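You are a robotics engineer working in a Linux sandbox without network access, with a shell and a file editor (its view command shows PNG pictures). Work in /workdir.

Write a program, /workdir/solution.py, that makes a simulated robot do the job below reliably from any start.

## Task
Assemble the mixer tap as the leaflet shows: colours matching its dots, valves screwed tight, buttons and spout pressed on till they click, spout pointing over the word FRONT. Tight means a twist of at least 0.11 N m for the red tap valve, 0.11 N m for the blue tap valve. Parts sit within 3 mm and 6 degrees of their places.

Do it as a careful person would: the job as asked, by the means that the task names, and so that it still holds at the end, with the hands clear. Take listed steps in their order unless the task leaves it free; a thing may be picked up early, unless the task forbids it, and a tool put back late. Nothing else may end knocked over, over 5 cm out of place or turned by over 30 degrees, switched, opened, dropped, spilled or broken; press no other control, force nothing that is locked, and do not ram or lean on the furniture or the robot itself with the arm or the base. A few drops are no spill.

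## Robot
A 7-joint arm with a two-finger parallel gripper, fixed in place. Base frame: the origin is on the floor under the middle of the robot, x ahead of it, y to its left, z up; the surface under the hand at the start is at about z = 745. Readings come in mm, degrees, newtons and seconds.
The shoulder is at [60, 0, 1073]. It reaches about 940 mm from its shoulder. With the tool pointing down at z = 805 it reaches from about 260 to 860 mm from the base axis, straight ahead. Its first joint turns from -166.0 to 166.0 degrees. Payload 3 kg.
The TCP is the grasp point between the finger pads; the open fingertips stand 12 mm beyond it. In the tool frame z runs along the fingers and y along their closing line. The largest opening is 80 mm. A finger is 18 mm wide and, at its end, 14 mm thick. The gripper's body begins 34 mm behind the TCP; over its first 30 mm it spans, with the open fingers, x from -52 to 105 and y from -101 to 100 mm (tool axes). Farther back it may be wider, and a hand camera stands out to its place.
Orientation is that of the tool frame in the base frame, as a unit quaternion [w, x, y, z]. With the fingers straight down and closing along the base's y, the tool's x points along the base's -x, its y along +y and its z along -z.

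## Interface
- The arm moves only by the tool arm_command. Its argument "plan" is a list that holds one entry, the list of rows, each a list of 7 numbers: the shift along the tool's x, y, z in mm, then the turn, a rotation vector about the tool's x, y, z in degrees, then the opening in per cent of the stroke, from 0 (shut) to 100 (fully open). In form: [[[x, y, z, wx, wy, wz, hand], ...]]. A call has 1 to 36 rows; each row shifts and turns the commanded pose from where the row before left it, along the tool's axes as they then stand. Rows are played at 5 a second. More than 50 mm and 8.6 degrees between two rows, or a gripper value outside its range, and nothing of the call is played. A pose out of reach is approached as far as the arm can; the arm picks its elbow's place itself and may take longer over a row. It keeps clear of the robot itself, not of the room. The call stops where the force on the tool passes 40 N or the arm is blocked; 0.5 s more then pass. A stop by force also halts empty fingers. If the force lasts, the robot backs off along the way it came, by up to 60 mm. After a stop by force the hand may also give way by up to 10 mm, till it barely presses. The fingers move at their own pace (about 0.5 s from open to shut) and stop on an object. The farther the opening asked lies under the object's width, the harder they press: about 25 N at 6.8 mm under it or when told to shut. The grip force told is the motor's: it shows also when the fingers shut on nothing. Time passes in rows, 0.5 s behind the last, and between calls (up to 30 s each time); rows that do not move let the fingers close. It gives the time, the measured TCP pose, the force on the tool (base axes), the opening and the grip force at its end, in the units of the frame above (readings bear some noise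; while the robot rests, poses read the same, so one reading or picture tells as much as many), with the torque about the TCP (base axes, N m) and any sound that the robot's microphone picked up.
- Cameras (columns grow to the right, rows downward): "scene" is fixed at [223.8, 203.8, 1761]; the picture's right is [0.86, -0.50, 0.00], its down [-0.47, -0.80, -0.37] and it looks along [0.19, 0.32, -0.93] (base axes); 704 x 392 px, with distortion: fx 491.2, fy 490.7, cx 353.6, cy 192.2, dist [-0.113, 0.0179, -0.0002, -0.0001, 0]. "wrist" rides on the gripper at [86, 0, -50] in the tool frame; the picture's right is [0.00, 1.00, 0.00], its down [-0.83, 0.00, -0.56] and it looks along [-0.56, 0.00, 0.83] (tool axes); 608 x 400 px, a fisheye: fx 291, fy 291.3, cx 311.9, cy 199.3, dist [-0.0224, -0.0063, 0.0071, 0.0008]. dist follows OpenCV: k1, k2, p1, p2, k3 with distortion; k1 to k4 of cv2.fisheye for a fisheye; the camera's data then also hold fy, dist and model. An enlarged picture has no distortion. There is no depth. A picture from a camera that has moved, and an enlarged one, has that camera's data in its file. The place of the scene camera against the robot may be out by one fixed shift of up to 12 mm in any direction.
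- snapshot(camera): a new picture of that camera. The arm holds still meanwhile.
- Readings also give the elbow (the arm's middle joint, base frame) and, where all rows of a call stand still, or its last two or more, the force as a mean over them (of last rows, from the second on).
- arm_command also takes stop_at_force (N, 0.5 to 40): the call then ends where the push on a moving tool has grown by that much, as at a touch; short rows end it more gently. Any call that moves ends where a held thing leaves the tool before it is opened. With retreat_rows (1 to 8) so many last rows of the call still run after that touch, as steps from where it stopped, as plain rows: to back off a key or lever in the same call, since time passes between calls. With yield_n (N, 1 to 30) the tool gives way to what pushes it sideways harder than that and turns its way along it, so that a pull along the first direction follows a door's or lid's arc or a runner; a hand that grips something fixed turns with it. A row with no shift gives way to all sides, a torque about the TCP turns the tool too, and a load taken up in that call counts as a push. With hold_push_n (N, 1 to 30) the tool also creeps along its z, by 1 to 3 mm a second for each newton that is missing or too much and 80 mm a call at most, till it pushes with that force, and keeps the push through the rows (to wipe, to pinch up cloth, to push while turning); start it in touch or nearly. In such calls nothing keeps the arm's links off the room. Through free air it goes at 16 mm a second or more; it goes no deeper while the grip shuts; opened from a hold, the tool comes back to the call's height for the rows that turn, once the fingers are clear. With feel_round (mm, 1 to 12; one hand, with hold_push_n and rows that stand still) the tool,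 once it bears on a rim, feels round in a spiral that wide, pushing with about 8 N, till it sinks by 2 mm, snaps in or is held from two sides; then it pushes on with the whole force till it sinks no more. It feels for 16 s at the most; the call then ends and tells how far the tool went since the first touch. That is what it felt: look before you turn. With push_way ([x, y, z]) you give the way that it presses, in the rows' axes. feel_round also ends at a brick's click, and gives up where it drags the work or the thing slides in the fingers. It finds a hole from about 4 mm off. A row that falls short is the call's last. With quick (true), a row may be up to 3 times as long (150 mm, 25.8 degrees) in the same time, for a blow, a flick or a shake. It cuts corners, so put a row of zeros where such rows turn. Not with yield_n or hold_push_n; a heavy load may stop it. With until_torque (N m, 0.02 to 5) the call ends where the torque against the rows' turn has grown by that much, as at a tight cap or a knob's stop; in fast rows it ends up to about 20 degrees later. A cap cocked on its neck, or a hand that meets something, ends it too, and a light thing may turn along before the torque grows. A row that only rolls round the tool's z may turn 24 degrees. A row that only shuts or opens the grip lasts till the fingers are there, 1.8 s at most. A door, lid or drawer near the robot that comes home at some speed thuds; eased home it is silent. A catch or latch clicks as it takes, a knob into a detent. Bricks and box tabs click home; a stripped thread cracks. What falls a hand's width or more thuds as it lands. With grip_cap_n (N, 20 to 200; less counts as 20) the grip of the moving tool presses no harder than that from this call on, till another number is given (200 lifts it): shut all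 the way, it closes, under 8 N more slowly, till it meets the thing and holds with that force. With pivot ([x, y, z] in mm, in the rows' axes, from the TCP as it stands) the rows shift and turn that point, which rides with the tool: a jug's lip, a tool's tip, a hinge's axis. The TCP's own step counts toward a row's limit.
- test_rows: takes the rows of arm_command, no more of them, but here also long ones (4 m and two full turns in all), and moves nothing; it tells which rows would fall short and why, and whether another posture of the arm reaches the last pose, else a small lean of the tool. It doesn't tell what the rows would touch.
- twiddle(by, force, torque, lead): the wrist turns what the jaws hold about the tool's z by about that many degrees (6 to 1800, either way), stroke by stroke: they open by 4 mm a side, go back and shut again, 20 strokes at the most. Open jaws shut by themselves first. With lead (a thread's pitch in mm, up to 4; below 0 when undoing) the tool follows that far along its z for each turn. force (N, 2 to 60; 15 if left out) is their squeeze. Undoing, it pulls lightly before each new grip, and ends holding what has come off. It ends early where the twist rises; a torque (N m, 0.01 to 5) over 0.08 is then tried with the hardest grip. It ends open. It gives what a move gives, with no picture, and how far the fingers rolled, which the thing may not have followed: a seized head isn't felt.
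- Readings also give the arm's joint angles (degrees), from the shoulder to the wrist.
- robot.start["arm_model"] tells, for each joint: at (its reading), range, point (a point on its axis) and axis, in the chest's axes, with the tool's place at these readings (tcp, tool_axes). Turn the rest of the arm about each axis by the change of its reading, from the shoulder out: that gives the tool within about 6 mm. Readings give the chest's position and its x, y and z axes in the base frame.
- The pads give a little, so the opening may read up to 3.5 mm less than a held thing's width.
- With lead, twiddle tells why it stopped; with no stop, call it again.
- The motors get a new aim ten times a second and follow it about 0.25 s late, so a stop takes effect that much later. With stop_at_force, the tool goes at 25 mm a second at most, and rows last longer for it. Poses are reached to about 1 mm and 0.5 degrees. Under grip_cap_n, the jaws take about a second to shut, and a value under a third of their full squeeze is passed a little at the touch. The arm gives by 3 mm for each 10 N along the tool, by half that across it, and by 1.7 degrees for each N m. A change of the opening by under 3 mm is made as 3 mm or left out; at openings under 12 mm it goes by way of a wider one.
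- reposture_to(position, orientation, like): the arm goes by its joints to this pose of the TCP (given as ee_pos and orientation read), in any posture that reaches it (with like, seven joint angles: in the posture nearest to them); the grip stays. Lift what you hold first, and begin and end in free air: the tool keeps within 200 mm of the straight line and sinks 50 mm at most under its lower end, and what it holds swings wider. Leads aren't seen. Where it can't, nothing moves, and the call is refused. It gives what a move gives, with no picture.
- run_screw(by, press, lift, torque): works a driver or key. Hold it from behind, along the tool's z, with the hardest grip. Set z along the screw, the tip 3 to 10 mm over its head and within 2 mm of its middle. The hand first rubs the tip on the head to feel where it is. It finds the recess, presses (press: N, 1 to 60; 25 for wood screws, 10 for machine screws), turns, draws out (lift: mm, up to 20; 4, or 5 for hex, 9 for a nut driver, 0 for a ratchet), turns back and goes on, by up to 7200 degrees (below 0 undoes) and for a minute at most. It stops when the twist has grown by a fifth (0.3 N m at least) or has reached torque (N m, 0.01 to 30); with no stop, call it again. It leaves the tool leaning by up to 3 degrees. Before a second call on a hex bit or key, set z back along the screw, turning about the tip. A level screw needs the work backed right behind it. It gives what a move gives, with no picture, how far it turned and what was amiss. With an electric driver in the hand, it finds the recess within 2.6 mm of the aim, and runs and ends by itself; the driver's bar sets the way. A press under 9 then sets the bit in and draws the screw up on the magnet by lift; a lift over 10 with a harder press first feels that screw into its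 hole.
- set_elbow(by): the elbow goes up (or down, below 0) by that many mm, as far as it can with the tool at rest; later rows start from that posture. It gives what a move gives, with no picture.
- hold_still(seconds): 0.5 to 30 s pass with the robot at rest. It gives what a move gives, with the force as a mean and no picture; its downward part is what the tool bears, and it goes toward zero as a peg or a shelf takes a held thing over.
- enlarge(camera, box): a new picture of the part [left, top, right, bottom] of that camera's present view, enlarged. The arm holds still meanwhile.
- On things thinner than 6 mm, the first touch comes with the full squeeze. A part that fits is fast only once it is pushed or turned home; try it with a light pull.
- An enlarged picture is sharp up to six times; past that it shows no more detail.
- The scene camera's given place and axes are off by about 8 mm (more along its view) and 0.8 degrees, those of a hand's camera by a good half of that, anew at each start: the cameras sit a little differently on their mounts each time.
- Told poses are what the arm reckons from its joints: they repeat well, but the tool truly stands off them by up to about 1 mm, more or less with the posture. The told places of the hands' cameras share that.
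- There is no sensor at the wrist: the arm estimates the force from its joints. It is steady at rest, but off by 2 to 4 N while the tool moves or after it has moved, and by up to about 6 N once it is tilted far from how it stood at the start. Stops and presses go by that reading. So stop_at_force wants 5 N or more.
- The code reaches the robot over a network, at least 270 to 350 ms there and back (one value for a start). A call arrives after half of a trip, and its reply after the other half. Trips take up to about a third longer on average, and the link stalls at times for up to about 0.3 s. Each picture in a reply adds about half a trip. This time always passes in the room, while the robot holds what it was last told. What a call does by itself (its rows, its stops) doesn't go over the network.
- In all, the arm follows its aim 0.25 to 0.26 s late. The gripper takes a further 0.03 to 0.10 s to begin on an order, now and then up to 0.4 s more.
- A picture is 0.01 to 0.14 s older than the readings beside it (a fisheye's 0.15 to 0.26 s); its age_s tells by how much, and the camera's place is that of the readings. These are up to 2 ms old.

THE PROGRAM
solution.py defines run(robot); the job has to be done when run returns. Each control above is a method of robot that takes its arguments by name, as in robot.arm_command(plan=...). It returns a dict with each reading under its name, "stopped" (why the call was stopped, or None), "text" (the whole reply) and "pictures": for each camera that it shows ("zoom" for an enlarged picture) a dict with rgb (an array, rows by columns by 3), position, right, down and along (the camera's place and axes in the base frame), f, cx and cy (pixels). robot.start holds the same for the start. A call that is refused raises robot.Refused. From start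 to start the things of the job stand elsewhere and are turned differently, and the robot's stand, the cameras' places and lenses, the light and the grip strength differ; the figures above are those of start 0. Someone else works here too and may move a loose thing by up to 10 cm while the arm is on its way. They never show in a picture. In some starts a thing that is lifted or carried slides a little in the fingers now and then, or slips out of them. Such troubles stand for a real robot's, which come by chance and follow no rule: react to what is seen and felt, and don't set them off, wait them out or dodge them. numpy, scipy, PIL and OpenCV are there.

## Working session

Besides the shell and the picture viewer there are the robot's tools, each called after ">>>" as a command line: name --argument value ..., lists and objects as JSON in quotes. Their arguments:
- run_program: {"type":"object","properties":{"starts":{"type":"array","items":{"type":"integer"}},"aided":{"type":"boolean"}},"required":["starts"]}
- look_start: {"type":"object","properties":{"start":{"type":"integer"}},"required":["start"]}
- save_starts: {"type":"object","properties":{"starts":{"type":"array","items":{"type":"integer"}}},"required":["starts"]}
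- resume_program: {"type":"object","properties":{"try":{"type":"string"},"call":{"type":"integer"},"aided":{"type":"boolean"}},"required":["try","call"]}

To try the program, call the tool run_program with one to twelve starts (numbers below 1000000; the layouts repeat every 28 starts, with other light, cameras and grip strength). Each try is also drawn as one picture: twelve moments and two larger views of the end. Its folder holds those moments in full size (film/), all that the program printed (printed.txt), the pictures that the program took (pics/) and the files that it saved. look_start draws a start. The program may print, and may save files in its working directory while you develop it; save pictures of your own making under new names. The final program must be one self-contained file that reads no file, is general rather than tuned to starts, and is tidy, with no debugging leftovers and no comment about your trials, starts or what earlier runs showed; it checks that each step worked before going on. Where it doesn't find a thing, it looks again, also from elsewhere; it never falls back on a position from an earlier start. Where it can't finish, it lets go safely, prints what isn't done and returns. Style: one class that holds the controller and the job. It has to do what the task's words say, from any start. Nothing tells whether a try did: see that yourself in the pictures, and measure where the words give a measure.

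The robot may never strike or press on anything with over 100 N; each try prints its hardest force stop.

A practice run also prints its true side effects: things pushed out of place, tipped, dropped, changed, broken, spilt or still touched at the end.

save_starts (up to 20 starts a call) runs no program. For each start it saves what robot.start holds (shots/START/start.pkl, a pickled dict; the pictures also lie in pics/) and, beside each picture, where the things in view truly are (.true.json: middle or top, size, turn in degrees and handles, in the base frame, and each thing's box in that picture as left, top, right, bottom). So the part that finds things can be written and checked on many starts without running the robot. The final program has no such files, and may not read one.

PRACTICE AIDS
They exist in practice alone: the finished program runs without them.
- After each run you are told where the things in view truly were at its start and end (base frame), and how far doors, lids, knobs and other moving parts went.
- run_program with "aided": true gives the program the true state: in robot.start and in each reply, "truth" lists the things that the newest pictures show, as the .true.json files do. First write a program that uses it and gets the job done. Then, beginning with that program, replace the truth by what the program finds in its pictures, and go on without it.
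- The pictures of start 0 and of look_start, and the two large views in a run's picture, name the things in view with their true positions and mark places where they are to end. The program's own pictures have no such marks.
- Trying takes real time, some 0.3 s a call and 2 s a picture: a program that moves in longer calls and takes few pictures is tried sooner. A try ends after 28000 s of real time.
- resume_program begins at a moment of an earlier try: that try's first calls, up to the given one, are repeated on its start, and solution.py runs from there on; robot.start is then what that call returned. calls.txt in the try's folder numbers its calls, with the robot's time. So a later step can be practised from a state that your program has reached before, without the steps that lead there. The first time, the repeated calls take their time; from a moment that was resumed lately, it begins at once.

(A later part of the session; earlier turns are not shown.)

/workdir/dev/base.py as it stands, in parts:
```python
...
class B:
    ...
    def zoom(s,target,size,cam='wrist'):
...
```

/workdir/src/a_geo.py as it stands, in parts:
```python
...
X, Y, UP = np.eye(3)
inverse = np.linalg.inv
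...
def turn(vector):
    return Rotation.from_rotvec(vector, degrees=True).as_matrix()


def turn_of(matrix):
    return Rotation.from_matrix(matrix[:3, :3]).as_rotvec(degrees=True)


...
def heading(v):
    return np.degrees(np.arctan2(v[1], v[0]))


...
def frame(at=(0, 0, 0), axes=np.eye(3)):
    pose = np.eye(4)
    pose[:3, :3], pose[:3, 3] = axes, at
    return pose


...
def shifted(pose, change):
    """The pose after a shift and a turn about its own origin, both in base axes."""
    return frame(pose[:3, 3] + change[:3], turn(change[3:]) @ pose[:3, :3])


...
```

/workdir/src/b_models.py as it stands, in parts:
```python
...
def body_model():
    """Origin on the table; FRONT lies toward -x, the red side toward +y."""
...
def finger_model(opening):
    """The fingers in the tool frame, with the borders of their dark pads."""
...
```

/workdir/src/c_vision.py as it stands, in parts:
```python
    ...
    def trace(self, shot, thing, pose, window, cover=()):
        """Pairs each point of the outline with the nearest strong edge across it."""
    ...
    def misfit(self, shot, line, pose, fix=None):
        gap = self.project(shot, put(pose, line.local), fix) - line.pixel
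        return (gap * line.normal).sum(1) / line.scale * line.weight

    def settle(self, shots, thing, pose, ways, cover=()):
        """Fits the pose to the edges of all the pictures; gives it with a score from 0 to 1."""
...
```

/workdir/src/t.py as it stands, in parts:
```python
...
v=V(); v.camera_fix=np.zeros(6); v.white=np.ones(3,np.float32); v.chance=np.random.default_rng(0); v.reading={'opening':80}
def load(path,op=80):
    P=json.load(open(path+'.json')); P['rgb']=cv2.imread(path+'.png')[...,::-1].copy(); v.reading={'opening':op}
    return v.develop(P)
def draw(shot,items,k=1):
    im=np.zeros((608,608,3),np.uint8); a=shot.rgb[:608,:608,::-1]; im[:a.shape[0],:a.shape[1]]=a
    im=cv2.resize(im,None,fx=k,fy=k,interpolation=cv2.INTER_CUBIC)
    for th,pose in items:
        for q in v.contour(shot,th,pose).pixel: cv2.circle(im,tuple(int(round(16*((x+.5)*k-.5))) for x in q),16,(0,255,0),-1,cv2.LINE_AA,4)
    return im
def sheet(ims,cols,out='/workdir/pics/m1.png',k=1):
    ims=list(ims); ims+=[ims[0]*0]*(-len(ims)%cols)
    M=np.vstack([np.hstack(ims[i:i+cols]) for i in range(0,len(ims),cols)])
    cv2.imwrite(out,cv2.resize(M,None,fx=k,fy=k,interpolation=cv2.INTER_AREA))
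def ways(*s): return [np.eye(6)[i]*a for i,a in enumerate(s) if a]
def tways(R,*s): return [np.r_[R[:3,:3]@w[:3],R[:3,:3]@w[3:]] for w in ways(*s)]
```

View /workdir/pics/m1.png

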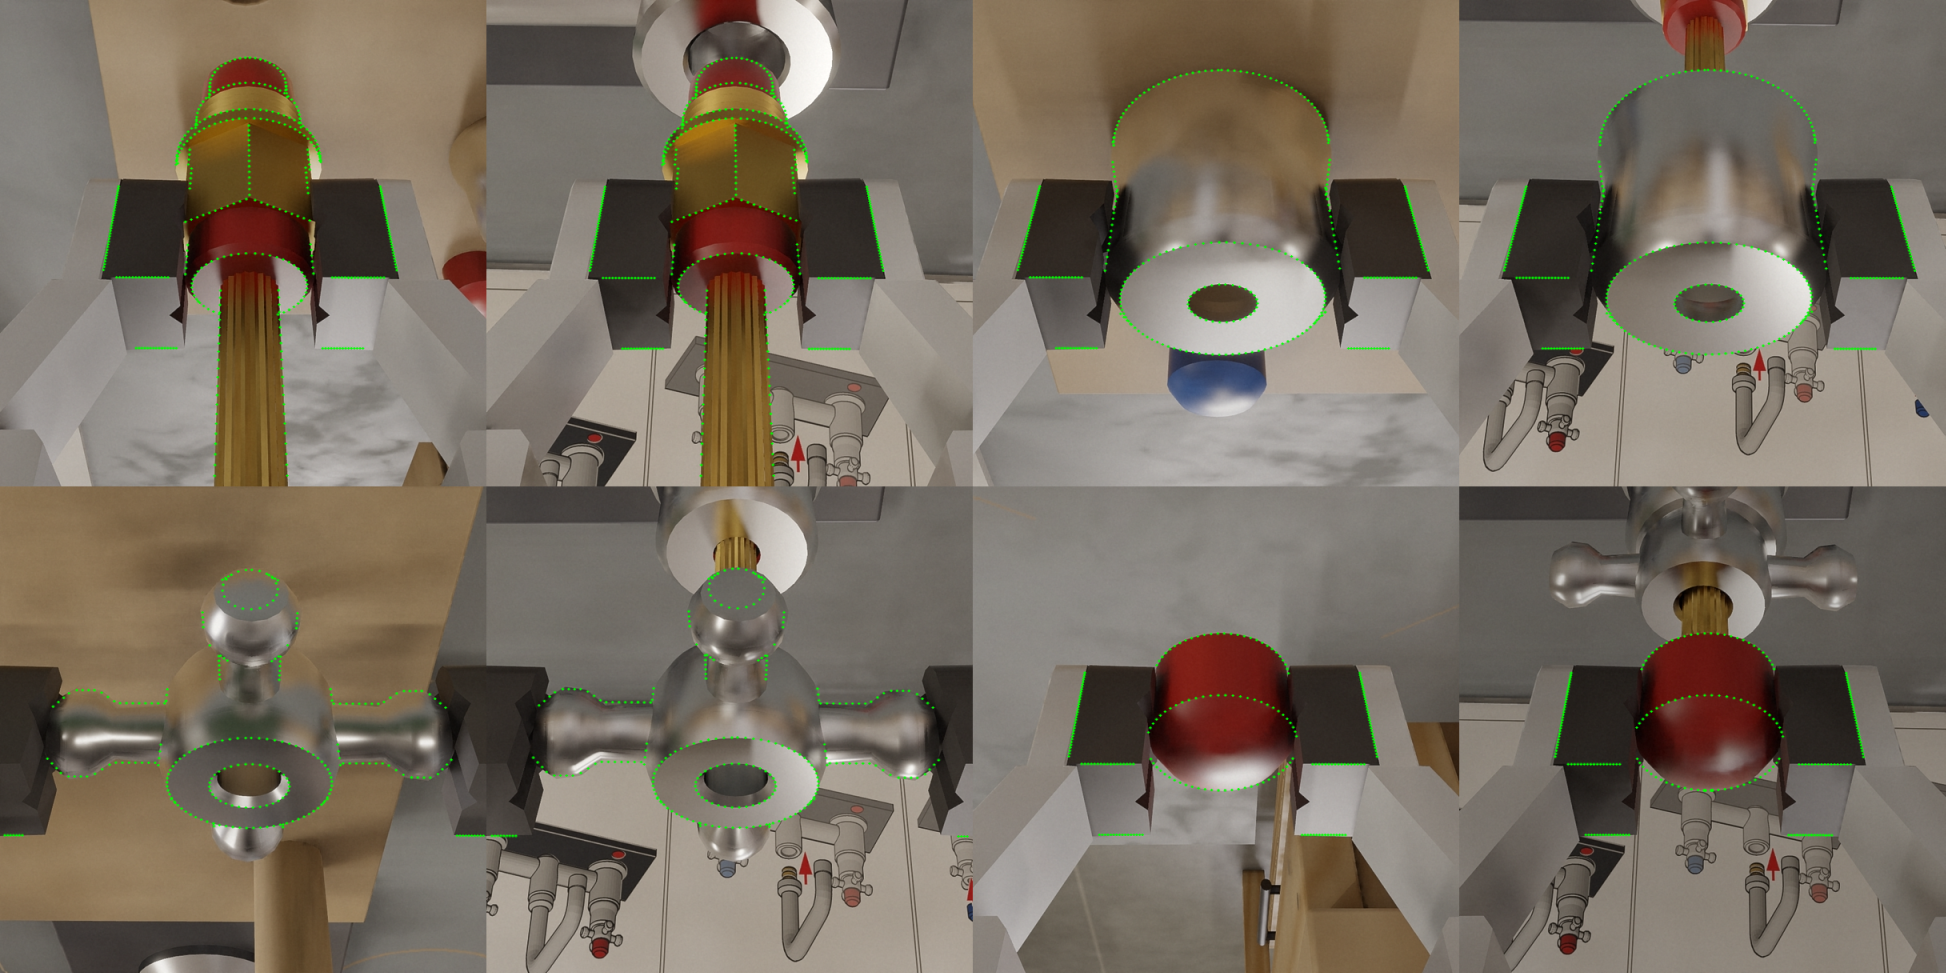

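```bash
cd /workdir/src; cat > t2.py <<'EOF'
from t import *
R='/workdir/runs/'
v.camera_fix=np.array([-0.75,2.98,0.71,0.11,-0.11,0.])
fs=sorted(glob.glob(R+'007_start12/pics/*zoom.png'))[:27]
S=[load(f[:-4]) for i,f in enumerate(fs) if i%3]+[load(f[:-4]) for f in sorted(glob.glob(R+'016_start12/pics/*zoom.png'))[:1]]
FS=[load(R+'012_start12/pics/116_zoom',40.2),load(R+'012_start12/pics/124_zoom',20.2),load(R+'012_start12/pics/140_zoom',40.2),load(R+'012_start12/pics/143_zoom',48.3)]
B=body_model(); bp=frame((607.2,332.6,746),turn(45*UP))
f0=[s.f for s in S+FS]
for usef,usefing in ((0,0),(0,1),(1,0),(1,1)):
  x=np.r_[v.camera_fix,0]
  for w in (1.5,1,.6,.4):
    L=[(s,v.trace(s,B,bp,w)) for s in S]; LF=[(s,v.trace(s,finger_model(s.opening),s.hand,w)) for s in FS]
    def res(y):
        for s,f in zip(S+FS,f0): s.f=f*(1+usef*y[6]/100)
        p=shifted(bp,np.r_[y[7:10],0,0,y[10]])
        return np.concatenate([v.misfit(s,l,p,y[:6]) for s,l in L]+[v.misfit(s,l,s.hand,y[:6])*usefing*3 for s,l in LF]+[y[6:7]*.1])
    r=least_squares(res,np.r_[x,0,0,0,0],loss='cauchy',f_scale=.3); res(r.x); x=r.x[:7]; v.camera_fix=x[:6]; bp=shifted(bp,np.r_[r.x[7:10],0,0,r.x[10]])
  print(usef,usefing,x,bp[:3,3],heading(bp[:3,0]),r.fun.std())
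  for s in FS:
    fp,sc=v.settle([s],finger_model(s.opening),s.hand,tways(s.hand,3,3,3)); print('   fingers',(inverse(s.hand)@fp)[:3,3],sc)
for s in S:
    p,sc=v.settle([s],B,bp,ways(2,2,0)); print(turn_of(s.hand@np.diag([1,-1,-1,1])),s.hand[:3,3],p[:3,3]-bp[:3,3],sc)
sheet([draw(s,[(B,bp)]) for s in S[:12]],4,k=.8)
EOF
python3 t2.py
```

```text
0 0 [-0.82  2.83  1.06  0.1  -0.1  -0.06  0.  ] [607.24 332.6  745.62] 45.07364374529702 0.10258899740659824
   fingers [ 0.76 -0.01 -0.36] 0.8829969
   fingers [ 0.77 -0.04 -0.36] 0.85321313
   fingers [ 0.57 -0.01 -0.27] 0.885416
   fingers [ 2.16  0.82 -1.17] 0.7981673
0 1 [-0.81  3.02  1.22  0.13 -0.1  -0.1  -0.  ] [607.24 332.6  745.61] 45.11155733270443 0.14568849874168505
   fingers [ 0.54  0.02 -0.29] 0.88148534
   fingers [ 0.55 -0.01 -0.29] 0.867931
   fingers [ 0.36  0.03 -0.21] 0.864717
   fingers [ 1.77  0.77 -1.01] 0.80310947
1 0 [-0.82  2.84  1.16  0.1  -0.1  -0.06 -0.05] [607.24 332.6  745.64] 45.07088624091618 0.10251589533515527
   fingers [ 0.72 -0.01 -0.32] 0.8829684
   fingers [ 0.73 -0.04 -0.31] 0.85322857
   fingers [ 0.54 -0.01 -0.22] 0.88504463
   fingers [ 2.15  0.83 -1.14] 0.79472584
1 1 [-0.81  3.09  1.56  0.13 -0.1  -0.08 -0.24] [607.23 332.59 745.81] 45.08675457899774 0.136557538358212
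   fingers [ 0.41  0.   -0.22] 0.8834827
   fingers [ 0.42 -0.02 -0.22] 0.858964
   fingers [ 0.22  0.01 -0.13] 0.8680252
   fingers [ 1.77  0.81 -1.01] 0.79991734
[   0.06   -0.37 -144.89] [ 457.93  227.76 1133.94] [-0.12 -0.28  0.  ] 0.27581868
[   0.06   -0.37 -144.89] [ 457.93  227.76 1134.04] [ 0.12 -0.28  0.  ] 0.24353181
[   0.07    0.22 -145.35] [541.01 284.27 984.35] [ 0.18 -0.17  0.  ] 0.27213773
[   0.08    0.22 -145.35] [541.01 284.27 984.36] [ 0.2  -0.11  0.  ] 0.25457594
[  -0.04   -0.28 -144.86] [589.92 321.03 891.76] [0.08 0.22 0.  ] 0.28629786
[  -0.04   -0.29 -144.86] [589.92 321.03 891.85] [-0.05  0.42  0.  ] 0.27203524
[  0.18  -0.22 130.  ] [591.06 351.56 901.09] [-0.05  0.02  0.  ] 0.23297031
[  0.18  -0.22 130.  ] [591.06 351.56 901.19] [-0.2   0.13  0.  ] 0.13222669
[ 11.43  -5.44 129.78] [ 546.22  405.01 1105.05] [0.21 0.1  0.  ] 0.23016547
[ 11.43  -5.44 129.78] [ 546.22  405.01 1105.16] [0.09 0.06 0.  ] 0.23435917
[ -5.62  -9.   -60.01] [ 654.92  249.34 1105.73] [-0.17 -0.04  0.  ] 0.25454524
[ -5.62  -9.   -60.01] [ 654.92  249.34 1105.73] [-0.13 -0.17  0.  ] 0.24085613
[  0.24  -0.31 -59.77] [621.13 309.42 900.89] [0.01 0.08 0.  ] 0.2335329
[  0.24  -0.31 -59.77] [621.02 309.42 900.79] [-0.12  0.21  0.  ] 0.24211478
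[  4.64 -19.45  24.84] [593.94 325.78 903.25] [-0.04  0.02  0.  ] 0.261834
[  4.64 -19.45  24.84] [593.94 325.78 903.25] [-0.35  0.39  0.  ] 0.27188915
[  4.46 -19.94  24.89] [ 641.34  347.28 1116.26] [0.03 0.01 0.  ] 0.257762
[  4.46 -19.94  24.89] [ 641.34  347.28 1116.26] [ 0.09 -0.1   0.  ] 0.24240032
[-0.17  0.1  45.31] [543.46 395.95 878.23] [ 0.01 -0.2   0.  ] 0.26031905
```

View /workdir/pics/m1.png

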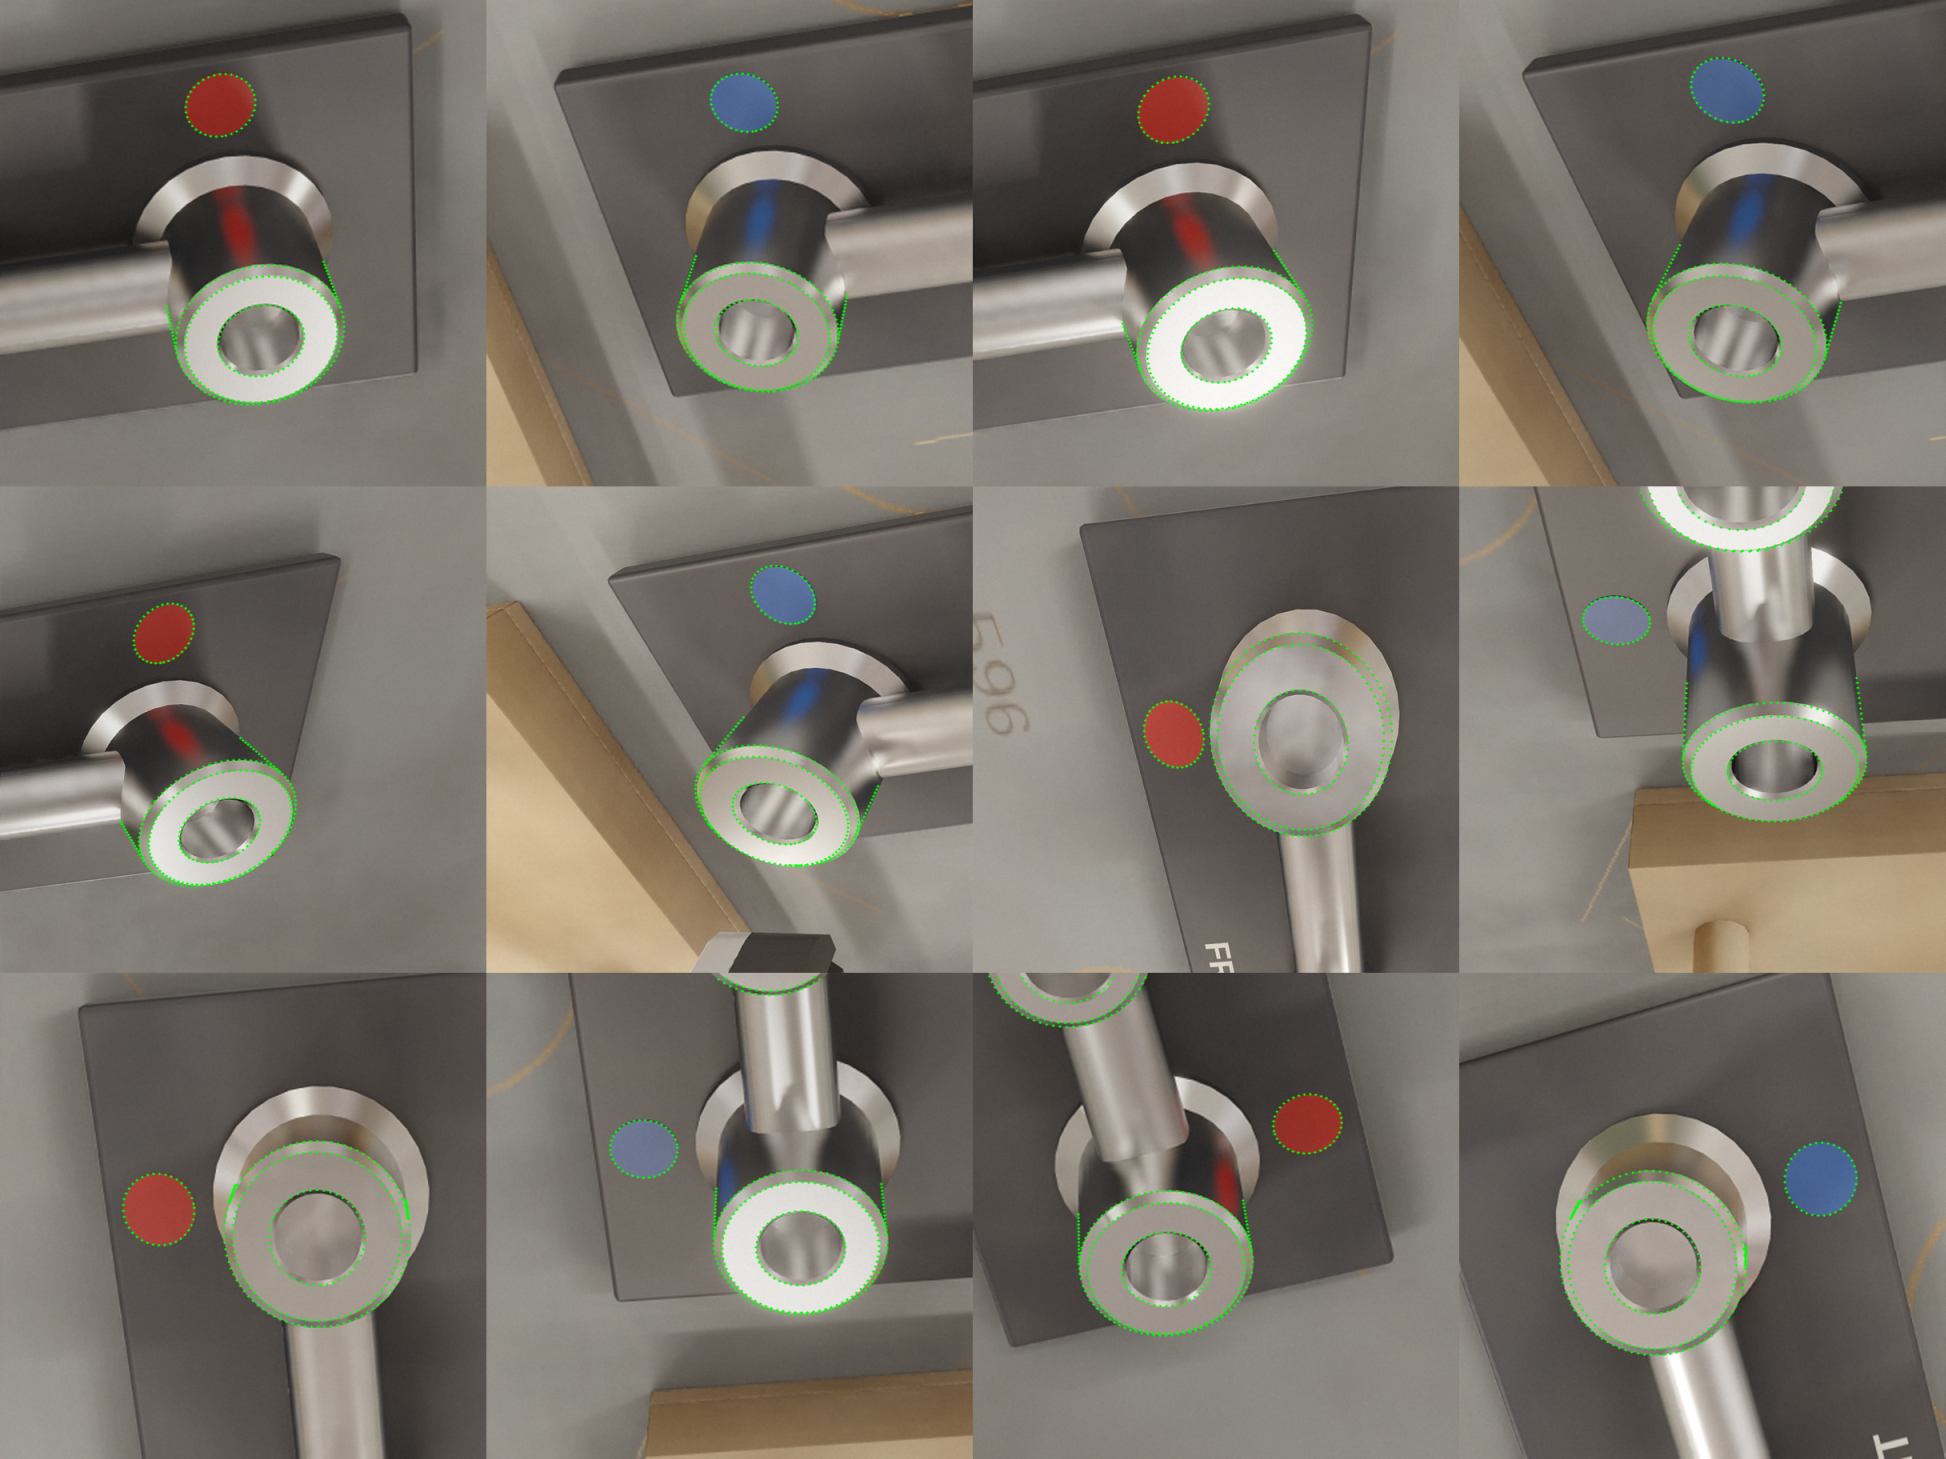

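```bash
cd /workdir; python3 - <<'EOF'
import json,glob,numpy as np
for s in range(28):
    L={}
    for f in glob.glob(f'shots/{s}/pics/*.true.json'):
        for t in json.load(open(f))['things']: L[t['name']]=t
    a=np.radians(0 if s==15 else 45); U=np.array([np.cos(a),np.sin(a)]); V=np.array([np.sin(a),-np.cos(a)])
    uv=lambda t:np.array([np.array(t['centre'][:2])@U,np.array(t['centre'][:2])@V]).round()
    print(s,{k:(uv(L[k]).tolist(),L[k]['yaw']) for k in ('tap body','mixer tap leaflet','valve holder','spout holder') if k in L},L.get('mixer tap leaflet',{}).get('size'))
EOF
```

```text
0 {'tap body': ([665.0, 45.0], -45.0), 'mixer tap leaflet': ([945.0, -61.0], -41.0), 'spout holder': ([710.0, 315.0], -45.0)} [420.0, 193.0, 265.0]
1 {'tap body': ([665.0, 95.0], -45.0), 'mixer tap leaflet': ([916.0, 11.0], -47.0), 'spout holder': ([716.0, 398.0], -41.0)} [420.0, 193.0, 265.0]
2 {'valve holder': ([692.0, -300.0], -50.0)} None
3 {'valve holder': ([723.0, -311.0], -45.0)} None
4 {} None
5 {} None
6 {} None
7 {'tap body': ([665.0, 95.0], -45.0), 'valve holder': ([687.0, -313.0], -35.0)} None
8 {} None
9 {'tap body': ([665.0, 145.0], -45.0), 'spout holder': ([710.0, 416.0], -45.0)} None
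10 {'tap body': ([715.0, 95.0], -45.0)} None
11 {'tap body': ([665.0, 45.0], -45.0)} None
12 {'tap body': ([665.0, 195.0], -45.0), 'valve holder': ([661.0, -202.0], -44.0)} None
13 {'tap body': ([665.0, 145.0], -45.0)} None
14 {'tap body': ([665.0, 195.0], -45.0)} None
15 {} None
16 {'tap body': ([665.0, 145.0], -45.0), 'spout holder': ([710.0, 414.0], -45.0)} None
17 {'tap body': ([665.0, 95.0], -45.0), 'spout holder': ([710.0, 365.0], -45.0)} None
18 {'valve holder': ([692.0, -266.0], -41.0)} None
19 {'valve holder': ([670.0, -260.0], -38.0)} None
20 {} None
21 {} None
22 {} None
23 {} None
24 {} None
25 {'tap body': ([665.0, 145.0], -45.0)} None
26 {} None
27 {'tap body': ([665.0, -5.0], -45.0)} None
```

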